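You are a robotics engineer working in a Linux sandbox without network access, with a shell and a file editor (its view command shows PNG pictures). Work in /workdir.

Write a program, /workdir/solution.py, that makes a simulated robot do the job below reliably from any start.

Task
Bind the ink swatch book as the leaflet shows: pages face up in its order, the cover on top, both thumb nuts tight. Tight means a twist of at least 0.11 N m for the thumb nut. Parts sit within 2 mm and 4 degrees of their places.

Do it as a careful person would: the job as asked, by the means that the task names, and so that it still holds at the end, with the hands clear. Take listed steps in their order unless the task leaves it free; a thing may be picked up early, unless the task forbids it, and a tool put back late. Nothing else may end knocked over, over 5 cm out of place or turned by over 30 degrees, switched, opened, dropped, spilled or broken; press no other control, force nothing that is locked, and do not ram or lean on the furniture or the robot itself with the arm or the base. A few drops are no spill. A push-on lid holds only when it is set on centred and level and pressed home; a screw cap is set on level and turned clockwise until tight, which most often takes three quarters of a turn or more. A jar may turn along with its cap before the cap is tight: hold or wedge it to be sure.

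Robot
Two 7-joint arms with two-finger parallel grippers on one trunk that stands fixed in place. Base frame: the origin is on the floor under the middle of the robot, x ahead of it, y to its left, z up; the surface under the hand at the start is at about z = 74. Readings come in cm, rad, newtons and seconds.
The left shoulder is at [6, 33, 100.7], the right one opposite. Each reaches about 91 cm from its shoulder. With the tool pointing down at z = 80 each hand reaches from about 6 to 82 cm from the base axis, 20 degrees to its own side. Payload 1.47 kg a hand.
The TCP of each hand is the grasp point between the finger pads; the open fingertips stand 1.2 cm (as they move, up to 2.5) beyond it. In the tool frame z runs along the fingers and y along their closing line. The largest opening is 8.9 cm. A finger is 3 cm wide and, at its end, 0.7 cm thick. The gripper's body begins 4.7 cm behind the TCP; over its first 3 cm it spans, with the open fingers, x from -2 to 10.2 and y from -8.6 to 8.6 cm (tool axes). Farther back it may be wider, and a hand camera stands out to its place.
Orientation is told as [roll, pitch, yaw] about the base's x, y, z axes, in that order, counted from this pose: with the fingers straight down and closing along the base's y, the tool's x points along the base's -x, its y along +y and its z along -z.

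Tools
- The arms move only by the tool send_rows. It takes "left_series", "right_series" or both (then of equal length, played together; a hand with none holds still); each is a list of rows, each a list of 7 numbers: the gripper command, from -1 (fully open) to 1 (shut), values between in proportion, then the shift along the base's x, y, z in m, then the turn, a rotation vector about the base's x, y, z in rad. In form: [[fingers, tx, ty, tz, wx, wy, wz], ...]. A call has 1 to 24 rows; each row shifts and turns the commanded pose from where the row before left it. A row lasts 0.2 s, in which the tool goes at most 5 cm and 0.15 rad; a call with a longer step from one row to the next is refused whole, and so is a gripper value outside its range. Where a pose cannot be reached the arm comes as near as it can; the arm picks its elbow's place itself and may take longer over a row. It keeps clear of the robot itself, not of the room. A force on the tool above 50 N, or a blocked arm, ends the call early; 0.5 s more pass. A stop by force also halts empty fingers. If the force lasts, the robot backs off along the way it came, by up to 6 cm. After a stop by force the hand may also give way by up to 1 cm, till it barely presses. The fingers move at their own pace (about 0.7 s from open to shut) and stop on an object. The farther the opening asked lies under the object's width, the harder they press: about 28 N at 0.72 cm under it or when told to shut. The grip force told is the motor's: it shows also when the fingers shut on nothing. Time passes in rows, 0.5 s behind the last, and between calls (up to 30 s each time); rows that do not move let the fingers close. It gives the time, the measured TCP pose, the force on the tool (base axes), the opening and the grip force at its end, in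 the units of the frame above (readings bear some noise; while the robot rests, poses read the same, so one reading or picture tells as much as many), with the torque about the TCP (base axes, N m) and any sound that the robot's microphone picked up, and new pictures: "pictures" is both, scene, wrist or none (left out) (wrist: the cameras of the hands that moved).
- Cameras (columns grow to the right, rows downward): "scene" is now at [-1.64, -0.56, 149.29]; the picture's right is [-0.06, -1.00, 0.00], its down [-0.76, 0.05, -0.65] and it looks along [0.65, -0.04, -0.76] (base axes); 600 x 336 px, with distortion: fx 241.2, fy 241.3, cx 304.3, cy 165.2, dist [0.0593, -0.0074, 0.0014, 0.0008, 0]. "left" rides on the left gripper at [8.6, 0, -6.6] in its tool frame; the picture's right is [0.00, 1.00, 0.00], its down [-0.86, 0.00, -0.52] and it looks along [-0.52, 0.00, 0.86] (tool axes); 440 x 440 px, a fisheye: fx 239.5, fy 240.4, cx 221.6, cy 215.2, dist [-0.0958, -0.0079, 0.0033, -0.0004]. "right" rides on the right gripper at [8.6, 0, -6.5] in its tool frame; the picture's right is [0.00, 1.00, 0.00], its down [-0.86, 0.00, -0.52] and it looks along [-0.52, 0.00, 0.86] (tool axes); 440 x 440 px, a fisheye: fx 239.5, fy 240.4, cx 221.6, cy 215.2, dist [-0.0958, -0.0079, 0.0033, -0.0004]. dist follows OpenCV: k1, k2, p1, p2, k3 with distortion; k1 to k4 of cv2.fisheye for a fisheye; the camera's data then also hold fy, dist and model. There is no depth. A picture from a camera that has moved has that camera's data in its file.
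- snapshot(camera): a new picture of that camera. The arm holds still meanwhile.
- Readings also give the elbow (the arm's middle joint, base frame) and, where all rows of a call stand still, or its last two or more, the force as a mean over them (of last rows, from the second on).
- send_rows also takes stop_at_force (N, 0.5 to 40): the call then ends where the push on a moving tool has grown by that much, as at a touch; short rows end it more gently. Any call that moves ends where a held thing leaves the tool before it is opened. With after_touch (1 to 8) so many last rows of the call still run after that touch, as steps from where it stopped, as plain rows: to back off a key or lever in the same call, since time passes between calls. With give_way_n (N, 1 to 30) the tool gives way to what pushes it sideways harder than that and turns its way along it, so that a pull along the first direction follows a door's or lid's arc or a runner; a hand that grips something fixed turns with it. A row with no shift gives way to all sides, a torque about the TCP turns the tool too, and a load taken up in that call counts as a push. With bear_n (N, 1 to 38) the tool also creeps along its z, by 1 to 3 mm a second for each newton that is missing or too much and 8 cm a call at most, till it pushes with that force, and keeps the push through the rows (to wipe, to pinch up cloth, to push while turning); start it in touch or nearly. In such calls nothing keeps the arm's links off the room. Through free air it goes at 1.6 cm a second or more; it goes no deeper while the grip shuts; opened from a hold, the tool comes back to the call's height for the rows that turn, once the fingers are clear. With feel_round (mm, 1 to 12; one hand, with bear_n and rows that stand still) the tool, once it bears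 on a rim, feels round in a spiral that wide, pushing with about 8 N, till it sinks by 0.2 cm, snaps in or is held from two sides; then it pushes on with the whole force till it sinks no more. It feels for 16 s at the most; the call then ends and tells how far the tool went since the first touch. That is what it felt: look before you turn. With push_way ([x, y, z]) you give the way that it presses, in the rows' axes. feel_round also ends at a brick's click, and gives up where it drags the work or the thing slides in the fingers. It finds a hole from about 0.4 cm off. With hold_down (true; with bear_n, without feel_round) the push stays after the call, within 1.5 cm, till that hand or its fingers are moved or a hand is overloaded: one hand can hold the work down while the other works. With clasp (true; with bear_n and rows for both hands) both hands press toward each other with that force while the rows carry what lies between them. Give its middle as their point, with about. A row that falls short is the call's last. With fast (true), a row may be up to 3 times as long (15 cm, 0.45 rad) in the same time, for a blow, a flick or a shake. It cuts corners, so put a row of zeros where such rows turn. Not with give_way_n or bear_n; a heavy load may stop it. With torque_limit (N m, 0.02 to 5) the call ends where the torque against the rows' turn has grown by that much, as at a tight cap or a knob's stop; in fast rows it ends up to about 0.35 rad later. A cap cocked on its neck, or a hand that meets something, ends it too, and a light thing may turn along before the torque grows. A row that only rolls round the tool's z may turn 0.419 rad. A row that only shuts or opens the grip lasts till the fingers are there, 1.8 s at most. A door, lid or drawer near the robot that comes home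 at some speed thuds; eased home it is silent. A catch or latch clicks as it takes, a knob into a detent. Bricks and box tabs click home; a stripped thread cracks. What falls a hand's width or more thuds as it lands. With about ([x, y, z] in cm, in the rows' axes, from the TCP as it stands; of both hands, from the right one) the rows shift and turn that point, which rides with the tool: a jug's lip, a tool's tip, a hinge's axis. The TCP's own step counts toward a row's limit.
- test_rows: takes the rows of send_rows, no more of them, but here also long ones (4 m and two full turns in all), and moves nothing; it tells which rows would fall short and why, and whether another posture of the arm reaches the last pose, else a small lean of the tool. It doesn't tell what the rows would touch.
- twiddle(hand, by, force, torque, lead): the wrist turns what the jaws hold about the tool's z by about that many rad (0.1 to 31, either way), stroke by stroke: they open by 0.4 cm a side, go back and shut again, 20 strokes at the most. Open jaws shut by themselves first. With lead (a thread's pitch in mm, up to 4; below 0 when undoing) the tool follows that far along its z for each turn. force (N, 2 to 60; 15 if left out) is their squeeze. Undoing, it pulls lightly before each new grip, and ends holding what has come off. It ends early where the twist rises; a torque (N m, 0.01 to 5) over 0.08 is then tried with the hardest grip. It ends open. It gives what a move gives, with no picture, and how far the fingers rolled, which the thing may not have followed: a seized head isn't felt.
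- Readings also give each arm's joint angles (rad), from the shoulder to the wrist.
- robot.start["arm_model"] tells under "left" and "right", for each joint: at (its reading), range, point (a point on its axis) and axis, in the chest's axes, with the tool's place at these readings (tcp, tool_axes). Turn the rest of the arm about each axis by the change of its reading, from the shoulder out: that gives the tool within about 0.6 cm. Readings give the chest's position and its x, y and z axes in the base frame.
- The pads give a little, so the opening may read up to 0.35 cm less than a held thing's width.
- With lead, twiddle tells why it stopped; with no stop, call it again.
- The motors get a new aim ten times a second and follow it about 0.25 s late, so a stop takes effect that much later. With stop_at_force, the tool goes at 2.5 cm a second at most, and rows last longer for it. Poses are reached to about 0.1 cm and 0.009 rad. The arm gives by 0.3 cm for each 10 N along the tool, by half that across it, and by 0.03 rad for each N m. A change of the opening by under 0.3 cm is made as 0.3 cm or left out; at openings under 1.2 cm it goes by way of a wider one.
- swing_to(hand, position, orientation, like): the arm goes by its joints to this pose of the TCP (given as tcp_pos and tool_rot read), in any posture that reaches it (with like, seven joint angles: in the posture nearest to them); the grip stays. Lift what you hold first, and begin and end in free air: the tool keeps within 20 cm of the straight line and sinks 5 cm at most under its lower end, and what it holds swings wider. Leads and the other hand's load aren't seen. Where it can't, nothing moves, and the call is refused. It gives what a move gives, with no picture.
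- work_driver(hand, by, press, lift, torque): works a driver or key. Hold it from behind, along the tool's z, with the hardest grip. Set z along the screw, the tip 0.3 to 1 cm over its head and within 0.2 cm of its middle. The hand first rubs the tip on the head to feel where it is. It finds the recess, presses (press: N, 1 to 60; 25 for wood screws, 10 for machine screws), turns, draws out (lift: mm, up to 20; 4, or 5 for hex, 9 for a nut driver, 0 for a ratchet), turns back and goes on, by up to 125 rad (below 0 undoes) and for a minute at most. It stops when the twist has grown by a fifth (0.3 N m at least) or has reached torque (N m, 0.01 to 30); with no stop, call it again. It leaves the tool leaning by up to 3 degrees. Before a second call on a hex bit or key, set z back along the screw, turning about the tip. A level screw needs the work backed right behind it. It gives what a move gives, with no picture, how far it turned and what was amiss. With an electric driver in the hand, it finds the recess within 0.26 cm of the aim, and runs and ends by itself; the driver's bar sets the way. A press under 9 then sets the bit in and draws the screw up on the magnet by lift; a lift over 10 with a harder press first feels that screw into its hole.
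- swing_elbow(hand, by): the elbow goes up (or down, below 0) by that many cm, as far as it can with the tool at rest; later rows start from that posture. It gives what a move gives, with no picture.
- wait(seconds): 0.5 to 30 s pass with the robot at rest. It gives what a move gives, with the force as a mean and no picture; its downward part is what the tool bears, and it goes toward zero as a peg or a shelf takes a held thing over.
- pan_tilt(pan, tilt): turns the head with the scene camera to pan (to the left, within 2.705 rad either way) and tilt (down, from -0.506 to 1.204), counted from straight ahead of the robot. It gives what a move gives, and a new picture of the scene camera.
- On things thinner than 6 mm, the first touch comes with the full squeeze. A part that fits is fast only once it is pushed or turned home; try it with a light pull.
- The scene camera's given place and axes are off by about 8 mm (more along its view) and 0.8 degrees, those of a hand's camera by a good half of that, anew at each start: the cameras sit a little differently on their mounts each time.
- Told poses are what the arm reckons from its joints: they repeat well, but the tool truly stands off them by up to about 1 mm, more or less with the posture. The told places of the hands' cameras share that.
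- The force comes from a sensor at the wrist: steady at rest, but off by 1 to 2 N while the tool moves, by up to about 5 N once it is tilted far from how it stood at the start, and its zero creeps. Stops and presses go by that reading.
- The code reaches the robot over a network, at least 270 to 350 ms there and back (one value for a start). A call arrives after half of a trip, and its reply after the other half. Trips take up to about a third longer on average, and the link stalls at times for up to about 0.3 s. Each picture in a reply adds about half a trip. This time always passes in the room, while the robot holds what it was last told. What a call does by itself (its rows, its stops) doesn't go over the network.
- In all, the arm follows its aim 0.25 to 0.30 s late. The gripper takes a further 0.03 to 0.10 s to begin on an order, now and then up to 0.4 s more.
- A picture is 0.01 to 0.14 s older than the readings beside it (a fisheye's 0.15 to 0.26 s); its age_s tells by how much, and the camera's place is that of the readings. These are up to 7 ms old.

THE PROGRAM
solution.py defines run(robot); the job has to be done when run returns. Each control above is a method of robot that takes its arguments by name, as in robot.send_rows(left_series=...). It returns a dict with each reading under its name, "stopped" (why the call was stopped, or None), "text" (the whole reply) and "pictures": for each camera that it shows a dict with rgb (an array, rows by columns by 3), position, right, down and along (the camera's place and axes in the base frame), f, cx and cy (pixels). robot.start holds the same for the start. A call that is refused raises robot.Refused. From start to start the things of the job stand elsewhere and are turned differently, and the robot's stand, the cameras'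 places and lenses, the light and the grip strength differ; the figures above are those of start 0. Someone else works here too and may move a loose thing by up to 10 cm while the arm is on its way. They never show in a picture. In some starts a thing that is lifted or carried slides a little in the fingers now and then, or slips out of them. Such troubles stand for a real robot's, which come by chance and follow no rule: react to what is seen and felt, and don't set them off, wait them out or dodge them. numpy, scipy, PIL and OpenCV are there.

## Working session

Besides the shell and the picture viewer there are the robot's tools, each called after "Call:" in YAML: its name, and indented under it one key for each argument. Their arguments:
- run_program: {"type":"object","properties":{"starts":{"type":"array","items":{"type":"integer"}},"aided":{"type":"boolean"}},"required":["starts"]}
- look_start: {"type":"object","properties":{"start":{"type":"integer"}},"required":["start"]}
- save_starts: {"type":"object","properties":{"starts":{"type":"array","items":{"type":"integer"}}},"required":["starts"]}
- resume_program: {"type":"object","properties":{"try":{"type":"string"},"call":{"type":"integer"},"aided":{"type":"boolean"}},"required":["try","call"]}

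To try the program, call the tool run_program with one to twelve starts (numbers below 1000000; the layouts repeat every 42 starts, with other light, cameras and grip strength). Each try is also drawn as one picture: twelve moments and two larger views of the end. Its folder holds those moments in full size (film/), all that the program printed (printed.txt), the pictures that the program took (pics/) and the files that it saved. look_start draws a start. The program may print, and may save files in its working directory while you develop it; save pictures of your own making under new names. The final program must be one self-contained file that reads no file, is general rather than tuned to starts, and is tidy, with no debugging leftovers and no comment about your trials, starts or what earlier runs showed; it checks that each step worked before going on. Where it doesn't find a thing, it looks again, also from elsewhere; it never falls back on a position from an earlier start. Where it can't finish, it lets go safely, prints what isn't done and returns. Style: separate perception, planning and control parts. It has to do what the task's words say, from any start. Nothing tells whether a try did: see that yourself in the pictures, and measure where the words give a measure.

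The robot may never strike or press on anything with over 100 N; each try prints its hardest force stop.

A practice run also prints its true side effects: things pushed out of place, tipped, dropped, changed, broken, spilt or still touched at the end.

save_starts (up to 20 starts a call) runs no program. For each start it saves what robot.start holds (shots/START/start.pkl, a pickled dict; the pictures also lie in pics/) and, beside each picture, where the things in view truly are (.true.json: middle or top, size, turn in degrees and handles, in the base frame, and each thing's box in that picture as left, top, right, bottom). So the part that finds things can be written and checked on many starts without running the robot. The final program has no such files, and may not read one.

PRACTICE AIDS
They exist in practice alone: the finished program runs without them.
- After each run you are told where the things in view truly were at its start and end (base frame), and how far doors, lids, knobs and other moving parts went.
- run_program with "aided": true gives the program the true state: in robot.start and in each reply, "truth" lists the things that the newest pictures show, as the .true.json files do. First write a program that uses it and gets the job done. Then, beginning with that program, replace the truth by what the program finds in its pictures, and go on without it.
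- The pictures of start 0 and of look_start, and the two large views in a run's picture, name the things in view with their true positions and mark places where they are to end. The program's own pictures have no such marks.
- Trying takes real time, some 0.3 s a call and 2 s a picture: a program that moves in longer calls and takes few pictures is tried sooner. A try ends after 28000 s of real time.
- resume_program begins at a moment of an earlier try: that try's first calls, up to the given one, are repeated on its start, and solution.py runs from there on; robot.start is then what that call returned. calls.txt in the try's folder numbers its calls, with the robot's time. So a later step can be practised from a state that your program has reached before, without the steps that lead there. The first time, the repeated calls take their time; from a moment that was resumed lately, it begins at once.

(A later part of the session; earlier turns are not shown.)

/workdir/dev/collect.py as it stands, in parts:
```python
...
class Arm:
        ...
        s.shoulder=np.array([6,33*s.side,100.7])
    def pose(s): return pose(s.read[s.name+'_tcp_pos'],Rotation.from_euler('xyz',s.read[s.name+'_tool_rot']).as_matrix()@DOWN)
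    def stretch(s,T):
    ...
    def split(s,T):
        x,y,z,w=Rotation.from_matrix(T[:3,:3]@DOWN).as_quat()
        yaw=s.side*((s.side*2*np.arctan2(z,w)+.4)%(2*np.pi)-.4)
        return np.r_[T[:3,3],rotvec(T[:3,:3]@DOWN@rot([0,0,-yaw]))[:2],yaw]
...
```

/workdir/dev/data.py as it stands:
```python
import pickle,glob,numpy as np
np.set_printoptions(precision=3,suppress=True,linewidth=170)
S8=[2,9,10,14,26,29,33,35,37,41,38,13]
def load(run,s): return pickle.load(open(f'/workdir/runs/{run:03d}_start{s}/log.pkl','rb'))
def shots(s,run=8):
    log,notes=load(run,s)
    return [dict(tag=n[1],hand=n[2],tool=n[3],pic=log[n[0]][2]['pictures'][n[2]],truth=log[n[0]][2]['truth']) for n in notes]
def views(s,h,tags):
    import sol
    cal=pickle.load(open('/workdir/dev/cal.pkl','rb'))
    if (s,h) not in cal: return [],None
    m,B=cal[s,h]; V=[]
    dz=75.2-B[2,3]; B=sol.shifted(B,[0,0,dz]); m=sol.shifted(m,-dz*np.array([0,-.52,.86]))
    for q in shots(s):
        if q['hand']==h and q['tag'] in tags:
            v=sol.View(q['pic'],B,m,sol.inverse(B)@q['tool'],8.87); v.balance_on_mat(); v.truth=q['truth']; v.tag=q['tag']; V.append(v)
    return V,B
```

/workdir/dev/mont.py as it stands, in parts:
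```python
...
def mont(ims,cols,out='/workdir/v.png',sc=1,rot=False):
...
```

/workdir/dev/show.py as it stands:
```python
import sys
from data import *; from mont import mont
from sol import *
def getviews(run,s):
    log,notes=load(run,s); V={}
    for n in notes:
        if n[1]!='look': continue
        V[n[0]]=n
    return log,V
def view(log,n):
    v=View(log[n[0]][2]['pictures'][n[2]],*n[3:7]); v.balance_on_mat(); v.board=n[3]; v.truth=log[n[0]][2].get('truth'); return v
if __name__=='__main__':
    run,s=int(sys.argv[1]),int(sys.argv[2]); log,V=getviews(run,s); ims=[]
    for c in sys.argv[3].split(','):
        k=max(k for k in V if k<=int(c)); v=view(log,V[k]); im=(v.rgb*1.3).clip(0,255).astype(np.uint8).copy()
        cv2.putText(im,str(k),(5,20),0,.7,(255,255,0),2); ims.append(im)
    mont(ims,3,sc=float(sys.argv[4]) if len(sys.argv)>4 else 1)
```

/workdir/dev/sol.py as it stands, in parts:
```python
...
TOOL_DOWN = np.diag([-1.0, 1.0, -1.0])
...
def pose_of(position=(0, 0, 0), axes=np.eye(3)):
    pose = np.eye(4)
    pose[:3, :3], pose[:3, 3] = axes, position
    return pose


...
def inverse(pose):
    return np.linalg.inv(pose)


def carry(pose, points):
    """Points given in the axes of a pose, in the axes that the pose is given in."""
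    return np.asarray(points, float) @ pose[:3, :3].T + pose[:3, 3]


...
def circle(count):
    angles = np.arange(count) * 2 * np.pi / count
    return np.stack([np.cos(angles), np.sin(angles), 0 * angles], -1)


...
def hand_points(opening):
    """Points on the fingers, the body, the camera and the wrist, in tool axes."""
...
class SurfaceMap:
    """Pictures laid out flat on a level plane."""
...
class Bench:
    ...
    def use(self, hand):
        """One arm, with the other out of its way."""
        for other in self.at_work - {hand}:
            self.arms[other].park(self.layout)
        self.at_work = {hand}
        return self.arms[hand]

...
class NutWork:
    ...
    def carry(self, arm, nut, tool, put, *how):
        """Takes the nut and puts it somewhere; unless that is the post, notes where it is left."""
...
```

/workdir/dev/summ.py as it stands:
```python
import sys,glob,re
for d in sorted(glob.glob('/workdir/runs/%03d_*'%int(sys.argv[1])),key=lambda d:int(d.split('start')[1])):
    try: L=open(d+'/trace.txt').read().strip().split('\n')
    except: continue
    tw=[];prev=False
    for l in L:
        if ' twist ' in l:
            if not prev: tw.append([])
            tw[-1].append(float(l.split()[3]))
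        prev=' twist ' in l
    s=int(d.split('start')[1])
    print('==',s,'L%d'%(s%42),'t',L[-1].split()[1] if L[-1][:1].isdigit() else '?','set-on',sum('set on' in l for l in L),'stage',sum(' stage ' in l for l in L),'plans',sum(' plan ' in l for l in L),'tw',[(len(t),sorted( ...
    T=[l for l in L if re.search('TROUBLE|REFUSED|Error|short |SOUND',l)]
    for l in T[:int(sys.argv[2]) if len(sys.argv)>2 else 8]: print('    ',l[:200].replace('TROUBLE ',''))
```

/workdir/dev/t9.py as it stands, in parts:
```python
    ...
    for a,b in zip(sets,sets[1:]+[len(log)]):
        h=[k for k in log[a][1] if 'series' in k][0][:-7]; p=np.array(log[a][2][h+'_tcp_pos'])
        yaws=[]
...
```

Call:
run_program:
  starts: [118,120,122,123,124,126,151,117,119,121,125,128]
  aided: true

```text
start 118: the program ran to its end; ended at 897 s after 443 calls; force stops 0; side effects: none; picture: runs/019_start118/film.png
truly, at the start (base frame, cm): green swatch page middle [72.1, -22.5, 75.8], turned -90.0 degrees; gold swatch page middle [56.9, -22.5, 75.8], turned -90.0 degrees; red swatch page middle [72.7, 13.5, 75.8], turned -90.0 degrees; blue swatch page middle [65.0, -22.5, 75.8], turned -90.0 degrees; swatch book cover middle [65.3, 13.5, 75.8], turned -90.0 degrees; thumb nut middle [62.1, 2.7, 75.4], turned -9.0 degrees; thumb nut middle [62.8, -6.4, 75.4], turned -117.0 degrees; binding board middle [66.5, -4.5, 74.8], turned -90.0 degrees; binding plate middle [68.5, -4.5, 76.1], turned -90.0 degrees
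truly, at the end (base frame, cm): green swatch page middle [68.6, -4.4, 75.3], turned -90.0 degrees; gold swatch page middle [68.9, -4.4, 75.5], turned -90.0 degrees; red swatch page middle [69.1, -4.4, 75.8], turned -90.0 degrees; blue swatch page middle [69.4, -4.4, 76.0], turned -90.0 degrees; swatch book cover middle [69.7, -4.4, 76.3], turned -90.0 degrees; thumb nut middle [70.0, 0.1, 76.9], turned -61.0 degrees; thumb nut middle [70.0, -9.1, 76.9], turned -171.0 degrees

start 120: the program ran to its end; ended at 725 s after 376 calls; force stops 0; side effects: none; picture: runs/019_start120/film.png
truly, at the start (base frame, cm): green swatch page middle [67.1, -17.5, 75.8], turned -90.0 degrees; gold swatch page middle [51.9, -17.5, 75.8], turned -90.0 degrees; red swatch page middle [67.7, 18.5, 75.8], turned -90.0 degrees; blue swatch page middle [60.0, -17.5, 75.8], turned -90.0 degrees; swatch book cover middle [60.3, 18.5, 75.8], turned -90.0 degrees; thumb nut middle [49.9, 24.4, 75.4], turned -164.0 degrees; thumb nut middle [48.9, 15.5, 75.4], turned 124.0 degrees; binding board middle [61.5, 0.5, 74.8], turned -90.0 degrees; binding plate middle [63.4, 0.5, 76.1], turned -90.0 degrees
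truly, at the end (base frame, cm): green swatch page middle [63.6, 0.5, 75.3], turned -91.0 degrees; gold swatch page middle [63.9, 0.5, 75.5], turned -91.0 degrees; red swatch page middle [64.2, 0.5, 75.8], turned -91.0 degrees; blue swatch page middle [64.5, 0.5, 76.0], turned -91.0 degrees; swatch book cover middle [64.8, 0.5, 76.3], turned -91.0 degrees; thumb nut middle [65.0, 5.1, 76.9], turned 133.0 degrees; thumb nut middle [65.0, -4.1, 76.9], turned 60.0 degrees

start 122: the program ran to its end; ended at 790 s after 395 calls; force stops 0; side effects: none; picture: runs/019_start122/film.png
truly, at the start (base frame, cm): green swatch page middle [67.1, -12.5, 75.8], turned -90.0 degrees; gold swatch page middle [51.9, -12.5, 75.8], turned -90.0 degrees; red swatch page middle [67.7, 23.5, 75.8], turned -90.0 degrees; blue swatch page middle [60.0, -12.5, 75.8], turned -90.0 degrees; swatch book cover middle [60.3, 23.5, 75.8], turned -90.0 degrees; thumb nut middle [46.4, 7.7, 74.5], turned -116.0 degrees; thumb nut middle [51.2, 3.2, 75.4], turned -63.0 degrees; binding board middle [61.5, 5.5, 74.8], turned -90.0 degrees; binding plate middle [63.4, 5.5, 76.1], turned -90.0 degrees
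truly, at the end (base frame, cm): green swatch page middle [63.5, 5.5, 75.3], turned -91.0 degrees; gold swatch page middle [63.9, 5.5, 75.5], turned -91.0 degrees; red swatch page middle [64.2, 5.4, 75.8], turned -91.0 degrees; blue swatch page middle [64.4, 5.5, 76.0], turned -91.0 degrees; swatch book cover middle [64.8, 5.4, 76.2], turned -91.0 degrees; thumb nut middle [65.0, 10.1, 76.9], turned -155.0 degrees; thumb nut middle [64.9, 0.9, 76.9], turned 101.0 degrees; binding board middle [61.5, 5.5, 74.8], turned -90.0 degrees; binding plate middle [63.4, 5.5, 76.1], turned -91.0 degrees

start 123: the program ran to its end; ended at 716 s after 369 calls; force stops 0; side effects: none; picture: runs/019_start123/film.png
truly, at the start (base frame, cm): green swatch page middle [67.1, -17.5, 75.8], turned -90.0 degrees; gold swatch page middle [51.9, -17.5, 75.8], turned -90.0 degrees; red swatch page middle [67.7, 18.5, 75.8], turned -90.0 degrees; blue swatch page middle [60.0, -17.5, 75.8], turned -90.0 degrees; swatch book cover middle [60.3, 18.5, 75.8], turned -90.0 degrees; thumb nut middle [48.3, 2.1, 75.4], turned -54.0 degrees; thumb nut middle [47.6, -4.5, 75.4], turned -96.0 degrees; binding board middle [61.5, 0.5, 74.8], turned -90.0 degrees; binding plate middle [63.5, 0.5, 76.1], turned -90.0 degrees
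truly, at the end (base frame, cm): green swatch page middle [63.6, 0.6, 75.3], turned -91.0 degrees; gold swatch page middle [63.9, 0.6, 75.5], turned -91.0 degrees; red swatch page middle [64.2, 0.6, 75.8], turned -91.0 degrees; blue swatch page middle [64.4, 0.6, 76.0], turned -91.0 degrees; swatch book cover middle [64.8, 0.6, 76.3], turned -91.0 degrees; thumb nut middle [65.0, 5.1, 76.9], turned -98.0 degrees; thumb nut middle [65.0, -4.1, 76.9], turned -165.0 degrees

start 124: the program ran to its end; ended at 926 s after 460 calls; force stops 0; side effects: none; picture: runs/019_start124/film.png
truly, at the start (base frame, cm): green swatch page middle [67.1, -17.5, 75.8], turned -90.0 degrees; gold swatch page middle [51.9, -17.5, 75.8], turned -90.0 degrees; red swatch page middle [67.7, 18.5, 75.8], turned -90.0 degrees; blue swatch page middle [60.0, -17.5, 75.8], turned -90.0 degrees; swatch book cover middle [60.3, 18.5, 75.8], turned -90.0 degrees; thumb nut middle [48.5, 15.9, 75.4], turned 45.0 degrees; thumb nut middle [45.6, -5.9, 74.5], turned -100.0 degrees; binding plate middle [63.4, 0.5, 76.1], turned -90.0 degrees; binding board middle [61.5, 0.5, 74.8], turned -90.0 degrees; swatch book leaflet middle [89.4, 2.2, 87.3], turned -89.0 degrees
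truly, at the end (base frame, cm): green swatch page middle [63.6, 0.5, 75.3], turned -90.0 degrees; gold swatch page middle [63.9, 0.5, 75.5], turned -90.0 degrees; red swatch page middle [64.2, 0.5, 75.8], turned -90.0 degrees; blue swatch page middle [64.5, 0.5, 76.0], turned -90.0 degrees; swatch book cover middle [64.8, 0.5, 76.2], turned -90.0 degrees; thumb nut middle [65.0, -4.1, 76.9], turned -40.0 degrees; thumb nut middle [65.0, 5.1, 76.9], turned 151.0 degrees

start 126: the program ran to its end; ended at 694 s after 356 calls; force stops 0; side effects: none; picture: runs/019_start126/film.png
truly, at the start (base frame, cm): green swatch page middle [67.1, -22.5, 75.8], turned -90.0 degrees; gold swatch page middle [51.9, -22.5, 75.8], turned -90.0 degrees; red swatch page middle [67.7, 13.5, 75.8], turned -90.0 degrees; blue swatch page middle [60.0, -22.5, 75.8], turned -90.0 degrees; swatch book cover middle [60.3, 13.5, 75.8], turned -90.0 degrees; thumb nut middle [51.5, 2.6, 75.4], turned -101.0 degrees; thumb nut middle [50.4, -11.3, 75.4], turned 143.0 degrees; binding board middle [61.5, -4.5, 74.8], turned -90.0 degrees; binding plate middle [63.5, -4.5, 76.1], turned -90.0 degrees
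truly, at the end (base frame, cm): green swatch page middle [63.6, -4.4, 75.3], turned -90.0 degrees; gold swatch page middle [63.9, -4.4, 75.5], turned -90.0 degrees; red swatch page middle [64.1, -4.5, 75.8], turned -91.0 degrees; blue swatch page middle [64.5, -4.5, 76.0], turned -90.0 degrees; swatch book cover middle [64.7, -4.5, 76.3], turned -91.0 degrees; thumb nut middle [65.0, 0.1, 76.9], turned -141.0 degrees; thumb nut middle [65.0, -9.1, 76.9], turned 167.0 degrees; binding board middle [61.5, -4.5, 74.8], turned -90.0 degrees

start 151: the program ran to its end; ended at 903 s after 438 calls; force stops 0; side effects: none; picture: runs/019_start151/film.png
truly, at the start (base frame, cm): green swatch page middle [72.1, -22.5, 75.8], turned -90.0 degrees; gold swatch page middle [56.9, -22.5, 75.8], turned -90.0 degrees; red swatch page middle [72.7, 13.5, 75.8], turned -90.0 degrees; blue swatch page middle [65.0, -22.5, 75.8], turned -90.0 degrees; swatch book cover middle [65.3, 13.5, 75.8], turned -90.0 degrees; thumb nut middle [55.4, -9.4, 75.4], turned -121.0 degrees; thumb nut middle [64.1, 24.4, 74.5], turned 102.0 degrees; binding board middle [66.5, -4.5, 74.8], turned -90.0 degrees; binding plate middle [68.5, -4.5, 76.1], turned -90.0 degrees
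truly, at the end (base frame, cm): green swatch page middle [68.6, -4.4, 75.3], turned -90.0 degrees; gold swatch page middle [68.9, -4.4, 75.5], turned -90.0 degrees; red swatch page middle [69.2, -4.4, 75.8], turned -90.0 degrees; blue swatch page middle [69.5, -4.4, 76.0], turned -90.0 degrees; swatch book cover middle [69.8, -4.4, 76.3], turned -90.0 degrees; thumb nut middle [70.0, -9.0, 76.9], turned -177.0 degrees; thumb nut middle [70.1, 0.2, 76.9], turned -20.0 degrees

start 117: the program ran to its end; ended at 795 s after 410 calls; force stops 0; side effects: none; picture: runs/019_start117/film.png
truly, at the start (base frame, cm): green swatch page middle [67.1, -17.5, 75.8], turned -90.0 degrees; gold swatch page middle [51.9, -17.5, 75.8], turned -90.0 degrees; red swatch page middle [67.7, 18.5, 75.8], turned -90.0 degrees; blue swatch page middle [60.0, -17.5, 75.8], turned -90.0 degrees; swatch book cover middle [60.3, 18.5, 75.8], turned -90.0 degrees; thumb nut middle [58.1, 28.4, 75.0], turned -1.0 degrees; thumb nut middle [46.8, 8.5, 75.0], turned -162.0 degrees; binding board middle [61.5, 0.5, 74.8], turned -90.0 degrees; binding plate middle [63.5, 0.5, 76.1], turned -90.0 degrees
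truly, at the end (base frame, cm): green swatch page middle [63.7, 0.5, 75.3], turned -90.0 degrees; gold swatch page middle [63.9, 0.5, 75.5], turned -90.0 degrees; red swatch page middle [64.2, 0.6, 75.8], turned -90.0 degrees; blue swatch page middle [64.5, 0.5, 76.0], turned -90.0 degrees; swatch book cover middle [64.8, 0.5, 76.2], turned -90.0 degrees; thumb nut middle [65.1, 5.1, 76.9], turned -172.0 degrees; thumb nut middle [65.0, -4.1, 76.9], turned 142.0 degrees

start 119: the program ran to its end; ended at 540 s after 268 calls; force stops 1, the hardest at 50 N; side effects: none; picture: runs/019_start119/film.png
truly, at the start (base frame, cm): green swatch page middle [67.1, -17.5, 75.8], turned -90.0 degrees; gold swatch page middle [51.9, -17.5, 75.8], turned -90.0 degrees; red swatch page middle [67.7, 18.5, 75.8], turned -90.0 degrees; blue swatch page middle [60.0, -17.5, 75.8], turned -90.0 degrees; swatch book cover middle [60.3, 18.5, 75.8], turned -90.0 degrees; thumb nut middle [46.6, -0.3, 74.8], turned 73.0 degrees; thumb nut middle [55.3, 5.7, 75.4], turned 91.0 degrees
truly, at the end (base frame, cm): green swatch page middle [63.6, 0.5, 75.3], turned -90.0 degrees; gold swatch page middle [56.7, -3.5, 75.0], turned -92.0 degrees; red swatch page middle [67.7, 18.5, 75.8], turned -90.0 degrees; blue swatch page middle [60.4, -17.4, 75.8], turned -97.0 degrees; swatch book cover middle [60.3, 18.5, 75.8], turned -90.0 degrees; thumb nut middle [46.6, -0.2, 74.8], turned 75.0 degrees; thumb nut middle [55.3, 5.7, 75.4], turned 92.0 degrees
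Stopped, as a part has slipped from the fingers. Not done: the gold sheet is not on the posts; the red sheet is not on the posts; the blue sheet is not on the posts; the cover sheet is not on the posts; the left nut is not tight; the right nut is not tight.

start 121: the program ran to its end; ended at 833 s after 434 calls; force stops 0; side effects: none; picture: runs/019_start121/film.png
truly, at the start (base frame, cm): green swatch page middle [72.1, -7.5, 75.8], turned -90.0 degrees; gold swatch page middle [56.9, -7.5, 75.8], turned -90.0 degrees; red swatch page middle [72.7, 28.5, 75.8], turned -90.0 degrees; blue swatch page middle [65.0, -7.5, 75.8], turned -90.0 degrees; swatch book cover middle [65.3, 28.5, 75.8], turned -90.0 degrees; thumb nut middle [66.6, 39.1, 74.5], turned -113.0 degrees; thumb nut middle [51.5, 35.3, 75.0], turned 94.0 degrees; binding board middle [66.5, 10.5, 74.8], turned -90.0 degrees; binding plate middle [68.4, 10.5, 76.1], turned -90.0 degrees
truly, at the end (base frame, cm): green swatch page middle [68.6, 10.6, 75.3], turned -91.0 degrees; gold swatch page middle [68.8, 10.6, 75.5], turned -91.0 degrees; red swatch page middle [69.2, 10.6, 75.8], turned -90.0 degrees; blue swatch page middle [69.4, 10.6, 76.0], turned -91.0 degrees; swatch book cover middle [69.8, 10.6, 76.3], turned -91.0 degrees; thumb nut middle [70.0, 15.2, 76.9], turned -179.0 degrees; thumb nut middle [70.0, 6.0, 76.9], turned -78.0 degrees; binding board middle [66.5, 10.5, 74.8], turned -90.0 degrees; binding plate middle [68.4, 10.6, 76.1], turned -91.0 degrees

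start 125: the program ran to its end; ended at 1180 s after 522 calls; force stops 0; side effects: none; picture: runs/019_start125/film.png
truly, at the start (base frame, cm): green swatch page middle [77.1, -27.5, 75.8], turned -90.0 degrees; gold swatch page middle [61.9, -27.5, 75.8], turned -90.0 degrees; red swatch page middle [77.7, 8.5, 75.8], turned -90.0 degrees; blue swatch page middle [70.0, -27.5, 75.8], turned -90.0 degrees; swatch book cover middle [70.3, 8.5, 75.8], turned -90.0 degrees; thumb nut middle [67.8, -4.3, 75.4], turned -78.0 degrees; thumb nut middle [59.6, -1.2, 75.4], turned -13.0 degrees; binding board middle [71.5, -9.5, 74.8], turned -90.0 degrees; binding plate middle [73.5, -9.5, 76.1], turned -90.0 degrees
truly, at the end (base frame, cm): green swatch page middle [73.5, -9.5, 75.3], turned -90.0 degrees; gold swatch page middle [73.8, -9.5, 75.5], turned -91.0 degrees; red swatch page middle [74.1, -9.5, 75.8], turned -91.0 degrees; blue swatch page middle [74.4, -9.5, 76.0], turned -91.0 degrees; swatch book cover middle [74.7, -9.5, 76.2], turned -91.0 degrees; thumb nut middle [74.9, -14.1, 76.9], turned -84.0 degrees; thumb nut middle [75.0, -4.9, 76.9], turned -89.0 degrees; binding board middle [71.4, -9.5, 74.8], turned -90.0 degrees; binding plate middle [73.4, -9.5, 76.1], turned -91.0 degrees

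start 128: the program ran to its end; ended at 790 s after 418 calls; force stops 0; side effects: none; picture: runs/019_start128/film.png
truly, at the start (base frame, cm): green swatch page middle [67.1, -17.5, 75.8], turned -90.0 degrees; gold swatch page middle [51.9, -17.5, 75.8], turned -90.0 degrees; red swatch page middle [67.7, 18.5, 75.8], turned -90.0 degrees; blue swatch page middle [60.0, -17.5, 75.8], turned -90.0 degrees; swatch book cover middle [60.3, 18.5, 75.8], turned -90.0 degrees; thumb nut middle [49.6, 19.1, 75.4], turned 166.0 degrees; thumb nut middle [46.6, 8.1, 75.0], turned -92.0 degrees; binding board middle [61.5, 0.5, 74.8], turned -90.0 degrees; binding plate middle [63.5, 0.5, 76.1], turned -90.0 degrees
truly, at the end (base frame, cm): green swatch page middle [63.6, 0.5, 75.3], turned -90.0 degrees; gold swatch page middle [63.9, 0.5, 75.5], turned -90.0 degrees; red swatch page middle [64.2, 0.4, 75.8], turned -91.0 degrees; blue swatch page middle [64.5, 0.5, 76.0], turned -91.0 degrees; swatch book cover middle [64.8, 0.4, 76.2], turned -90.0 degrees; thumb nut middle [65.0, 5.0, 76.9], turned 105.0 degrees; thumb nut middle [65.0, -4.2, 76.9], turned -114.0 degrees
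```

```bash
cd /workdir/dev; python3 summ.py 19 6; cut -c1-200 /workdir/runs/019_start119/trace.txt | sed -n 9,200p
```

```text
== 117 L33 t 789 set-on 2 stage 2 plans 5 tw [(21, [0.21, 0.25]), (6, [0.22, 0.22])] 
== 118 L34 t 891 set-on 2 stage 0 plans 5 tw [(16, [0.21, 0.24]), (24, [0.18, 0.19])] 
== 119 L35 t 532 set-on 0 stage 0 plans 14 tw [] Stopped, as a part has slipped from the fingers. Not done: the gold sheet is not on the posts; the red sheet is not on the posts; the blue sheet is not on the posts; the cover sheet is not on the post
     95 199 a part has slipped from the fingers
     99 204 neither hand can take the gold sheet
     120 261 neither hand can take the gold sheet
     134 294 the fingers missed
     144 311 the fingers met something on the way down
     154 326 the fingers met something on the way down
== 120 L36 t 719 set-on 2 stage 0 plans 5 tw [(28, [0.2, 0.22]), (6, [0.21, 0.22])] 
== 121 L37 t 827 set-on 2 stage 2 plans 5 tw [(28, [0.2, 0.2]), (28, [0.18, 0.2])] 
== 122 L38 t 783 set-on 2 stage 1 plans 5 tw [(19, [0.22, 0.22]), (15, [0.23, 0.23])] 
== 123 L39 t 710 set-on 2 stage 0 plans 5 tw [(13, [0.21, 0.21]), (8, [0.21, 0.22])] 
== 124 L40 t 920 set-on 2 stage 0 plans 9 tw [(7, [0.22, 0.24]), (7, [0.21, 0.25])] 
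     139 277 a part has slipped from the fingers
     150 294 the fingers missed
     179 350 the fingers missed
     190 368 the fingers missed
     250 477 the nut has moved
     254 482 a nut is not where it was seen
== 125 L41 t 1174 set-on 2 stage 0 plans 7 tw [(7, [0.23, 0.25]), (7, [0.21, 0.21])] 
     144 277 a part has slipped from the fingers
== 126 L0 t 688 set-on 2 stage 0 plans 5 tw [(7, [0.21, 0.23]), (12, [0.24, 0.27])] 
== 128 L2 t 783 set-on 2 stage 1 plans 5 tw [(28, [0.18, 0.2]), (28, [0.18, 0.19])] 
== 151 L25 t 898 set-on 2 stage 0 plans 5 tw [(9, [0.25, 0.25]), (7, [0.23, 0.25])] 
     187 351 a part has slipped from the fingers
65 152 plan green right [  3.665 -17.998   0.73 ] [0.    0.    1.547] [ 0.  0. -1.] [0.15 0.   0.23]
72 163 take right 5.4 5.41 16.2 [-0.3  0.2  0.6]
76 168 sighting [0.062 0.015 2.911] (([-0.031,  0.02 , -0.28 ]), ([-0.018,  0.001, -0.003])) [ 0.015  0.014 -0.017]
79 173 sighting [0.153 0.005 1.605] (([-0.025,  0.019,  0.013]), ([-0.002,  0.004,  0.001])) [-0.002  0.02   0.005]
84 181 sighting [0.213 0.087 0.269] (([0.063, 0.087, 0.039]), ([-0.   ,  0.002,  0.003])) [ 0.014 -0.011 -0.023]
86 184 plan gold right [-11.535 -18.006   0.73 ] [0.    0.    1.642] [ 0.  0. -1.] [0.45 0.   0.46]
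93 196 take right 4.8 4.81 15.6 [-0.3  0.   0.4]
95 199 stopped right  the held thing left the tool; t s now the measured one [-3.833 -6.406  5.548] [-0.3 -0.1  0.6]
95 199 TROUBLE a part has slipped from the fingers
99 204 TROUBLE neither hand can take the gold sheet
109 233 survey left {'red': ([ 4.269, 18.011,  0.73 ]), 'cover': ([-3.134, 18.002,  0.73 ]), 'blue': ([ -3.457, -18.006,   0.73 ]), 'gold': ([ -6.246, -10.199,   0.545])} [([-16.748,  -0.75 ,   0.   ]
118 254 survey right {'red': ([ 4.269, 18.011,  0.73 ]), 'cover': ([-3.134, 18.002,  0.73 ]), 'blue': ([ -3.481, -17.987,   0.73 ]), 'gold': ([ -6.21 , -10.144,   0.679])} [([-16.794,  -0.836,   0.   
120 261 TROUBLE neither hand can take the gold sheet
123 276 plan gold right [ -6.204 -10.153   0.646] [ 0.    -2.392  2.441] [-0.     0.389 -0.921] [0.45 0.   0.46]
130 289 stopped right  the force on the tool changed b  along as the tool got [ -6.935 -12.511   3.108] [-1.1 -0.6  1.6]
134 294 take right 4.8 4.49 0.4 [-0.6 -0.2  0.7]
134 294 TROUBLE the fingers missed
138 300 plan gold right [ -6.112 -10.121   0.61 ] [ 0.    -4.892  2.441] [-0.     0.389 -0.921] [0.45 0.   0.46]
144 311 stopped right  the force on the tool changed b  along as the tool got [ -6.692 -14.96    3.768] [-0.6 -1.8  1. ]
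144 311 TROUBLE the fingers met something on the way down
148 316 plan gold right [ -6.126 -10.121   0.627] [ 0.    -3.677  2.369] [-0.     0.296 -0.955] [0.45 0.   0.46]
154 326 stopped right  the force on the tool changed b  along as the tool got [ -6.663 -13.81    3.748] [-0.8 -0.7  0.9]
154 326 TROUBLE the fingers met something on the way down
158 332 plan gold right [ -6.117 -10.152   0.59 ] [ 0.    -4.892  2.441] [-0.     0.389 -0.921] [0.45 0.   0.46]
164 342 stopped right  the force on the tool changed b  along as the tool got [ -6.711 -15.03    3.748] [-0.5 -0.4  0.8]
164 342 TROUBLE the fingers met something on the way down
168 348 TROUBLE neither hand can take the gold sheet
171 362 plan gold right [ -6.108 -10.13    0.605] [ 0.    -3.892  2.441] [-0.     0.389 -0.921] [0.45 0.   0.46]
177 373 stopped right  the force on the tool changed b  along as the tool got [ -6.713 -13.94    3.858] [-0.9 -0.3  1. ]
177 373 TROUBLE the fingers met something on the way down
181 378 plan gold left [ -6.137 -10.122   0.641] [-0.    -4.229  2.16 ] [ 0.     0.1   -0.995] [0.45 0.   0.46]
188 395 stopped left the force on the tool changed by  along as the tool got [ -6.644 -14.314   3.521] [0.2 0.2 1.7]
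188 395 TROUBLE the fingers met something on the way down
193 406 plan gold right [ -6.125 -10.117   0.603] [ 0.    -4.892  2.441] [-0.     0.389 -0.921] [0.45 0.   0.46]
199 418 stopped right  the force on the tool changed b  along as the tool got [ -6.761 -15.01    3.758] [-0.6 -1.3  1.2]
199 418 TROUBLE the fingers met something on the way down
203 423 plan gold right [ -6.137 -10.138   0.612] [ 0.    -4.677  2.369] [-0.     0.296 -0.955] [0.45 0.   0.46]
209 434 stopped right  the force on the tool changed b  along as the tool got [ -6.682 -14.78    3.728] [-1.2 -1.5  1.3]
209 434 TROUBLE the fingers met something on the way down
213 439 plan gold right [ -6.148 -10.124   0.622] [ 0.    -4.892  2.441] [-0.     0.389 -0.921] [0.45 0.   0.46]
219 451 stopped right  the force on the tool changed b  along as the tool got [ -6.741 -15.      3.828] [-0.7 -0.6  0.6]
219 451 TROUBLE the fingers met something on the way down
223 456 plan gold right [ -6.173 -10.133   0.62 ] [ 0.    -3.892  2.441] [-0.     0.389 -0.921] [0.45 0.   0.46]
230 469 stopped right  the force on the tool changed b  along as the tool got [ -6.783 -13.65    3.118] [-0.3  2.2  1.4]
234 474 take right 4.8 4.55 10.0 [-0.6 -0.5  0.7]
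235 475 stopped right  the force on the tool passed it s now the measured one [ -6.773 -13.92    3.298] [-0.2 -0.9  0.3]
235 475 short right [0. 0.] [-0.382  0.51   0.693  2.286  0.103  0.099 -1.552] [ -6.773 -13.92    3.298] []
235 475 TROUBLE the right hand did not arrive
241 487 plan gold left [ -6.068 -10.073   0.553] [ 0.    -1.5    2.022] [ 0.  0. -1.] [0.45 0.   0.46]
246 499 TROUBLE the gold sheet has moved
251 511 plan gold right [-6.77  -3.783 -0.07 ] [ 0.    -4.455  2.276] [-0.     0.199 -0.98 ] [0.45 0.   0.46]
258 523 stopped right  the force on the tool changed b  along as the tool got [-6.841 -8.241  2.048] [-0.5 -0.1  0.9]
262 529 take right 4.8 4.81 11.7 [-1.  -0.2  3.4]
264 532 stopped right  the held thing left the tool; t s now the measured one [-2.503 -6.005  5.688] [-0.5 -0.2  0.4]
264 532 TROUBLE a part has slipped from the fingers
```

```bash
cd /workdir/dev; python3 show.py 19 119 99,123,128,143,228,240,246,251,257 1; cat > /tmp/a.py <<'E'
import sys; sys.path.insert(0,'/workdir/dev')
from data import *
log,notes=load(19,119); last={}
for i in range(92,len(log)):
    n,kw,o=log[i]
    for x in o.get('truth',[]):
        if x['name'][:4] in('gold','blue') and last.get(x['name'])!=x:
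            last[x['name']]=x; print(i,n,x)
E
python3 /tmp/a.py; cut -c1-200 /workdir/runs/019_start124/trace.txt | sed -n 20,62p
```

```text
92 send_rows {'name': 'gold swatch page', 'centre': [51.9, -17.5, 75.8], 'size': [13.2, 4.8, 0.2], 'yaw': -90.0, 'tilt': 0, 'foot_top_z': [75.7, 75.9]}
92 send_rows {'name': 'blue swatch page', 'centre': [60.0, -17.5, 75.8], 'size': [13.2, 3.6, 0.2], 'yaw': -90.0, 'tilt': 0, 'foot_top_z': [75.7, 75.9]}
94 send_rows {'name': 'gold swatch page', 'centre': [51.9, -17.5, 77.3], 'size': [13.2, 4.8, 0.2], 'yaw': -90.0, 'tilt': 0, 'foot_top_z': [77.2, 77.4]}
95 send_rows {'name': 'gold swatch page', 'centre': [57.3, -9.6, 75.7], 'size': [13.2, 4.8, 0.2], 'yaw': -90.0, 'tilt': 16, 'foot_top_z': [74.9, 76.6]}
95 send_rows {'name': 'blue swatch page', 'centre': [60.0, -17.5, 75.8], 'size': [13.2, 3.6, 0.2], 'yaw': -91.0, 'tilt': 0, 'foot_top_z': [75.7, 75.9]}
134 send_rows {'name': 'gold swatch page', 'centre': [57.4, -9.6, 75.7], 'size': [13.2, 4.8, 0.2], 'yaw': -89.0, 'tilt': 16, 'foot_top_z': [74.9, 76.6]}
134 send_rows {'name': 'blue swatch page', 'centre': [60.1, -17.5, 75.8], 'size': [13.2, 3.6, 0.2], 'yaw': -91.0, 'tilt': 0, 'foot_top_z': [75.7, 75.9]}
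135 send_rows {'name': 'gold swatch page', 'centre': [57.3, -9.6, 75.7], 'size': [13.2, 4.8, 0.2], 'yaw': -89.0, 'tilt': 16, 'foot_top_z': [74.9, 76.6]}
234 send_rows {'name': 'gold swatch page', 'centre': [57.4, -9.6, 75.7], 'size': [13.2, 4.8, 0.2], 'yaw': -89.0, 'tilt': 16, 'foot_top_z': [74.9, 76.6]}
235 send_rows {'name': 'gold swatch page', 'centre': [57.3, -9.6, 75.7], 'size': [13.2, 4.8, 0.2], 'yaw': -89.0, 'tilt': 16, 'foot_top_z': [74.9, 76.5]}
235 send_rows {'name': 'blue swatch page', 'centre': [60.3, -17.5, 75.8], 'size': [13.2, 3.6, 0.2], 'yaw': -95.0, 'tilt': 0, 'foot_top_z': [75.7, 75.9]}
236 send_rows {'name': 'gold swatch page', 'centre': [57.4, -9.6, 75.7], 'size': [13.2, 4.8, 0.2], 'yaw': -88.0, 'tilt': 11, 'foot_top_z': [74.9, 76.4]}
236 send_rows {'name': 'blue swatch page', 'centre': [60.4, -17.5, 75.8], 'size': [13.2, 3.6, 0.2], 'yaw': -96.0, 'tilt': 0, 'foot_top_z': [75.7, 75.9]}
243 send_rows {'name': 'gold swatch page', 'centre': [56.7, -3.3, 75.0], 'size': [13.2, 4.8, 0.2], 'yaw': -91.0, 'tilt': 0, 'foot_top_z': [74.9, 75.1]}
243 send_rows {'name': 'blue swatch page', 'centre': [60.4, -17.4, 75.8], 'size': [13.2, 3.6, 0.2], 'yaw': -97.0, 'tilt': 0, 'foot_top_z': [75.7, 75.9]}
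263 send_rows {'name': 'gold swatch page', 'centre': [56.7, -3.3, 76.4], 'size': [13.2, 4.8, 0.2], 'yaw': -91.0, 'tilt': 0, 'foot_top_z': [76.3, 76.5]}
264 send_rows {'name': 'gold swatch page', 'centre': [56.7, -3.5, 75.0], 'size': [13.2, 4.8, 0.2], 'yaw': -92.0, 'tilt': 0, 'foot_top_z': [74.9, 75.1]}
115 234 take left 4.2 4.21 14.6 [-0.1  0.1  0.1]
119 240 sighting [0.764 0.026 3.331] (([0.01 , 0.032, 0.119]), ([0.01 , 0.032, 0.001])) [-0.008  0.019 -0.006]
122 245 sighting [0.777 0.005 1.629] (([-0.021,  0.009,  0.018]), ([0.009, 0.036, 0.002])) [-0.019  0.012  0.014]
127 252 sighting [0.8   0.027 0.686] (([ 0.05 ,  0.027, -0.004]), ([-0.005,  0.013, -0.001])) [-0.014 -0.     0.014]
130 260 plan blue right [ -3.466 -18.016   0.73 ] [0.    0.    1.776] [ 0.  0. -1.] [1.05 0.   0.92]
137 273 take right 3.6 3.61 15.4 [-0.2 -0.3  0.1]
139 277 stopped right  the held thing left the tool; t s now the measured one [-0.289 -5.256  5.775] [-0.2 -0.4  0.2]
139 277 TROUBLE a part has slipped from the fingers
143 282 plan blue right [ -1.176 -10.657   0.907] [0.    0.    2.156] [ 0.  0. -1.] [1.05 0.   0.92]
150 294 take right 3.6 3.15 0.0 [ 0.8 -0.5  2.7]
150 294 TROUBLE the fingers missed
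161 314 survey left {'cover': ([-3.105, 17.962,  0.73 ]), 'blue': ([ -1.195, -10.698,   0.892])} [([-15.053,  15.5  ,   0.   ]), ([-17.792,  -6.158,   0.   ])]
170 332 survey right {'cover': ([-3.105, 17.962,  0.73 ]), 'blue': ([ -1.526, -10.706,   0.921])} [([-17.783,  -6.3  ,   0.   ]), ([-15.053,  15.5  ,   0.   ])]
172 338 plan blue right [ -1.527 -10.679   0.959] [ 0.    -1.5    2.156] [ 0.  0. -1.] [1.05 0.   0.92]
179 350 take right 3.6 3.04 1.9 [-0.2 -0.2  2.5]
179 350 TROUBLE the fingers missed
183 355 plan blue right [ -1.995 -10.739   0.849] [ 0.    -1.742  2.294] [-0.     0.1   -0.995] [1.05 0.   0.92]
190 368 stopped right  the held thing left the tool; t s now the measured one [ -1.784 -12.624   3.26 ] [ 0.4 -0.3  2.3]
190 368 take right 3.6 2.99 0.1 [ 0.4 -0.3  2.3]
190 368 TROUBLE the fingers missed
194 373 plan blue right [ -2.311 -10.644   0.971] [0.    3.    2.156] [ 0.  0. -1.] [1.05 0.   0.92]
201 385 stopped right  the force on the tool changed b  along as the tool got [-2.22  -7.704  2.901] [ 0.4 -0.2  0.6]
205 391 take right 3.6 3.61 12.4 [-1.1 -0.9  3.2]
209 396 sighting [0.917 0.015 3.371] (([-0.142,  0.073,  0.189]), ([ 0.005,  0.035, -0.004])) [ 0.033 -0.005  0.096]
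212 401 sighting [1.089 0.008 1.736] (([ 0.026, -0.005,  0.105]), ([-0.016,  0.043,  0.001])) [0.008 0.013 0.076]
217 409 sighting [ 1.102 -0.008  0.832] (([ 0.052, -0.008, -0.088]), ([ 0.028, -0.003,  0.013])) [ 0.006 -0.013  0.073]
220 417 plan cover left [-3.149 17.996  0.73 ] [0.    0.    1.817] [ 0.  0. -1.] [1.35 0.   1.15]
227 430 take left 3.0 2.99 15.5 [0.1 0.1 0.1]
231 435 sighting [1.423 0.077 3.314] (([0.02 , 0.084, 0.157]), ([ 0.03 , -0.006, -0.004])) [-0.004  0.017  0.023]
234 440 sighting [ 1.405 -0.001  1.747] (([ 0.017, -0.014, -0.007]), ([ 0.   , -0.018,  0.   ])) [-0.006 -0.019  0.016]
239 448 sighting [ 1.373 -0.037  1.236] (([ 0.023, -0.037,  0.086]), ([-0.009,  0.039,  0.005])) [-0.001 -0.008  0.025]
239 448 CHECKPOINT
245 464 nut [-14.962  15.428   0.545] [ 0.007 -0.009  1.   ]
250 477 track_nut [ 0.    -0.003  0.   ] 418.847 0.0
250 477 TROUBLE the nut has moved
254 482 TROUBLE a nut is not where it was seen
263 506 nut [-17.82   -6.348  -0.324] [-0.031  0.017  0.999]
267 513 track_nut [ 0.177 -0.009  0.   ] 0.058 0.96901494
269 518 take right 2.05 2.05 26.2 [-0.2 -0.1  0. ]
273 526 track_nut [-0.019 -0.142  0.   ] 0.101 0.98417807
275 531 stopped right : the force on the tool changed   along as the tool got [1.588 4.702 4.339] [0.3 0.3 0.8]
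275 531 set on [0.031 0.049 0.   ] [1.6   4.66  2.299] [0.3 0.3 0.8]
276 533 stopped right  the force on the tool changed b  along as the tool got [1.688 4.732 4.318] [-0.5 -0.1  0.5]
```

View /workdir/v.png

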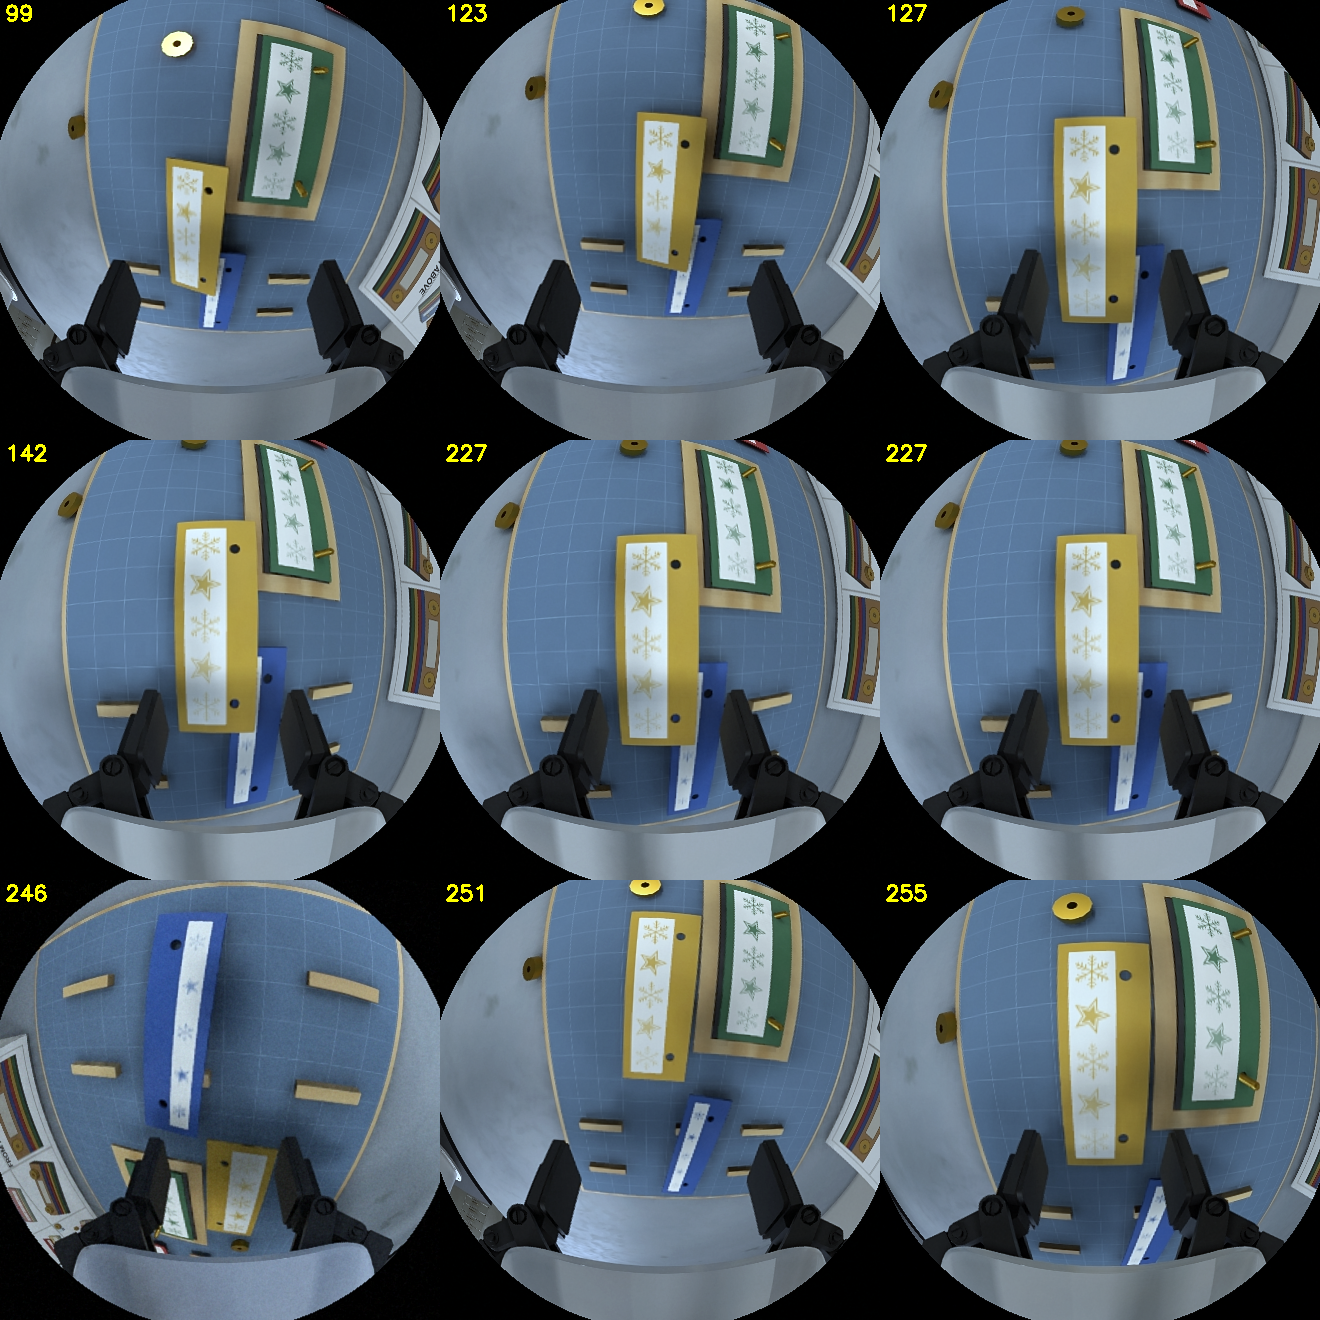

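```bash
cd /workdir/dev; cat > /tmp/a.py <<'E'
import sys; sys.path.insert(0,'/workdir/dev')
from show import *
log,V=getviews(19,119)
# top view of risers at z=0.5
vs=[view(log,V[k]) for k in V if 100<=k<=118]
S=SurfaceMap.CELL; SurfaceMap.CELL=0.04
m=SurfaceMap(vs,(-3,-17,0.5),(12,9))
im=(m.rgb*1.4).clip(0,255).astype(np.uint8).copy()
for x in range(-15,9):
    r=int((x+15)/0.04); cv2.line(im,(0,r),(8,r),(255,0,0)); cv2.putText(im,str(x),(10,r+4),0,.35,(255,255,0))
for y in range(-26,-8):
    c=int((y+26)/0.04); cv2.line(im,(c,0),(c,600),(255,0,0) if y in(-14,-22) else (90,90,90)); cv2.putText(im,str(y),(c-12,20),0,.3,(255,255,0))
for k in (144,154,188):
    n=V[max(c for c in V if c<=k)]; h=n[2]; o=log[k][2]
    T=inverse(n[3])@pose_of(o[h+'_tcp_pos'],Rotation.from_euler('xyz',o[h+'_tool_rot']).as_matrix()@TOOL_DOWN)
    P=carry(T,hand_points(o[h+'_opening'])[:30]); print(k,T[:3,1],T[:3,2]); print(P[[0,2,12,14,15,17,27,29]].T)
    for p in P: cv2.circle(im,(int((p[1]+26)/.04),int((p[0]+15)/.04)),1,(255,0,255) if k==144 else (0,255,255),-1)
mont([im],1,sc=1.6)
E
python3 /tmp/a.py
```

```text
144 [0.961 0.016 0.275] [ 0.249  0.382 -0.89 ]
[[ -3.111  -2.438  -3.468  -2.795  -8.879  -9.552  -9.236  -9.909]
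 [-15.503 -15.493 -12.732 -12.721 -15.597 -15.608 -12.825 -12.836]
 [  2.194   2.387   3.285   3.478   0.543   0.351   1.634   1.441]]
154 [0.965 0.014 0.262] [ 0.247  0.289 -0.925]
[[ -3.121  -2.446  -3.386  -2.711  -8.911  -9.587  -9.176  -9.852]
 [-14.603 -14.593 -11.731 -11.721 -14.686 -14.695 -11.814 -11.824]
 [  2.194   2.377   3.02    3.203   0.623   0.439   1.449   1.266]]
188 [-0.959 -0.016 -0.282] [ 0.279  0.094 -0.956]
[[ -9.029  -9.701  -8.904  -9.575  -3.226  -2.554  -3.1    -2.429]
 [-12.674 -12.685 -15.66  -15.671 -12.578 -12.567 -15.564 -15.553]
 [  0.817   0.619   0.558   0.361   2.523   2.721   2.265   2.463]]
```

View /workdir/v.png

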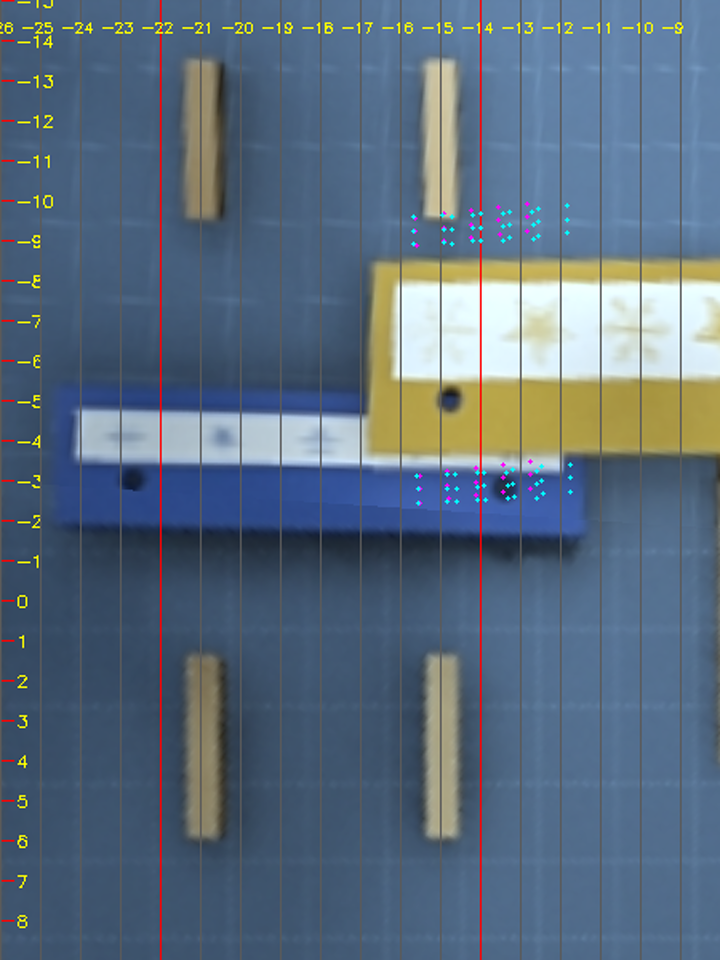

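```bash
cd /workdir/dev; cat > /tmp/a.py <<'E'
import sys; sys.path.insert(0,'/workdir/dev')
from show import *
import glob
R=[]
for f in sorted(glob.glob('/workdir/runs/01[4679]*/log.pkl')):
    log,_=pickle.load(open(f,'rb'))
    for i,(n,kw,o) in enumerate(log):
        for h,s in (('left',1),('right',-1)):
            if h+'_series' in kw and h+'_tcp_pos' in o:
                T=pose_of(o[h+'_tcp_pos'],Rotation.from_euler('xyz',o[h+'_tool_rot']).as_matrix()@TOOL_DOWN)
                R.append((f.split('/')[-2],i,s,T,np.array(o[h+'_joint angles']),np.array(o[h+'_elbow'])))
pickle.dump(R,open('/tmp/R.pkl','wb'))
print(log[0][2]['arm_model']['right'])
E
python3 /tmp/a.py; cat > /tmp/b.py <<'E'
import sys; sys.path.insert(0,'/workdir/dev')
from show import *
import matplotlib; matplotlib.use('Agg'); import matplotlib.pyplot as plt
E
python3 /tmp/b.py; python3 -c "import mujoco"
```

```text
{'at': [-1.06744, 0.59708, 1.60204, 1.86174, -0.61366, 1.34844, -2.44643], 'range': [[-3.05433, 3.05433], [-2.02458, 2.05949], [-3.05433, 3.05433], [-0.05236, 3.15905], [-3.05433, 3.05433], [-1.65806, 3.10669], [-3.05433, 3.05433]], 'point': [[6.0, -33.0, 0.0], [6.0, -33.0, 0.0], [13.95, -47.43, 24.23], [18.48, -44.78, 24.32], [48.06, -25.91, 22.95], [48.06, -25.91, 22.95], [53.9, -21.04, 13.25]], 'axis': [[0.0, 0.0, 1.0], [0.8759, 0.4824, 0.0], [0.2713, -0.4925, 0.8269], [-0.4261, 0.7089, 0.562], [0.7489, 0.6249, -0.2204], [-0.6406, 0.7679, 0.0003], [-0.0002, 0.0003, -1.0]], 'slides': [False, False, False, False, False, False, False], 'tcp': [53.89, -21.04, -1.73], 'tool_axes': [[-1.0, -0.0002, 0.0002], [-0.0002, 1.0, 0.0003], [-0.0002, 0.0003, -1.0]]}Traceback (most recent call last):
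  File "/tmp/b.py", line 3, in <module>
    import matplotlib; matplotlib.use('Agg'); import matplotlib.pyplot as plt
    ^^^^^^^^^^^^^^^^^
ModuleNotFoundError: No module named 'matplotlib'
```

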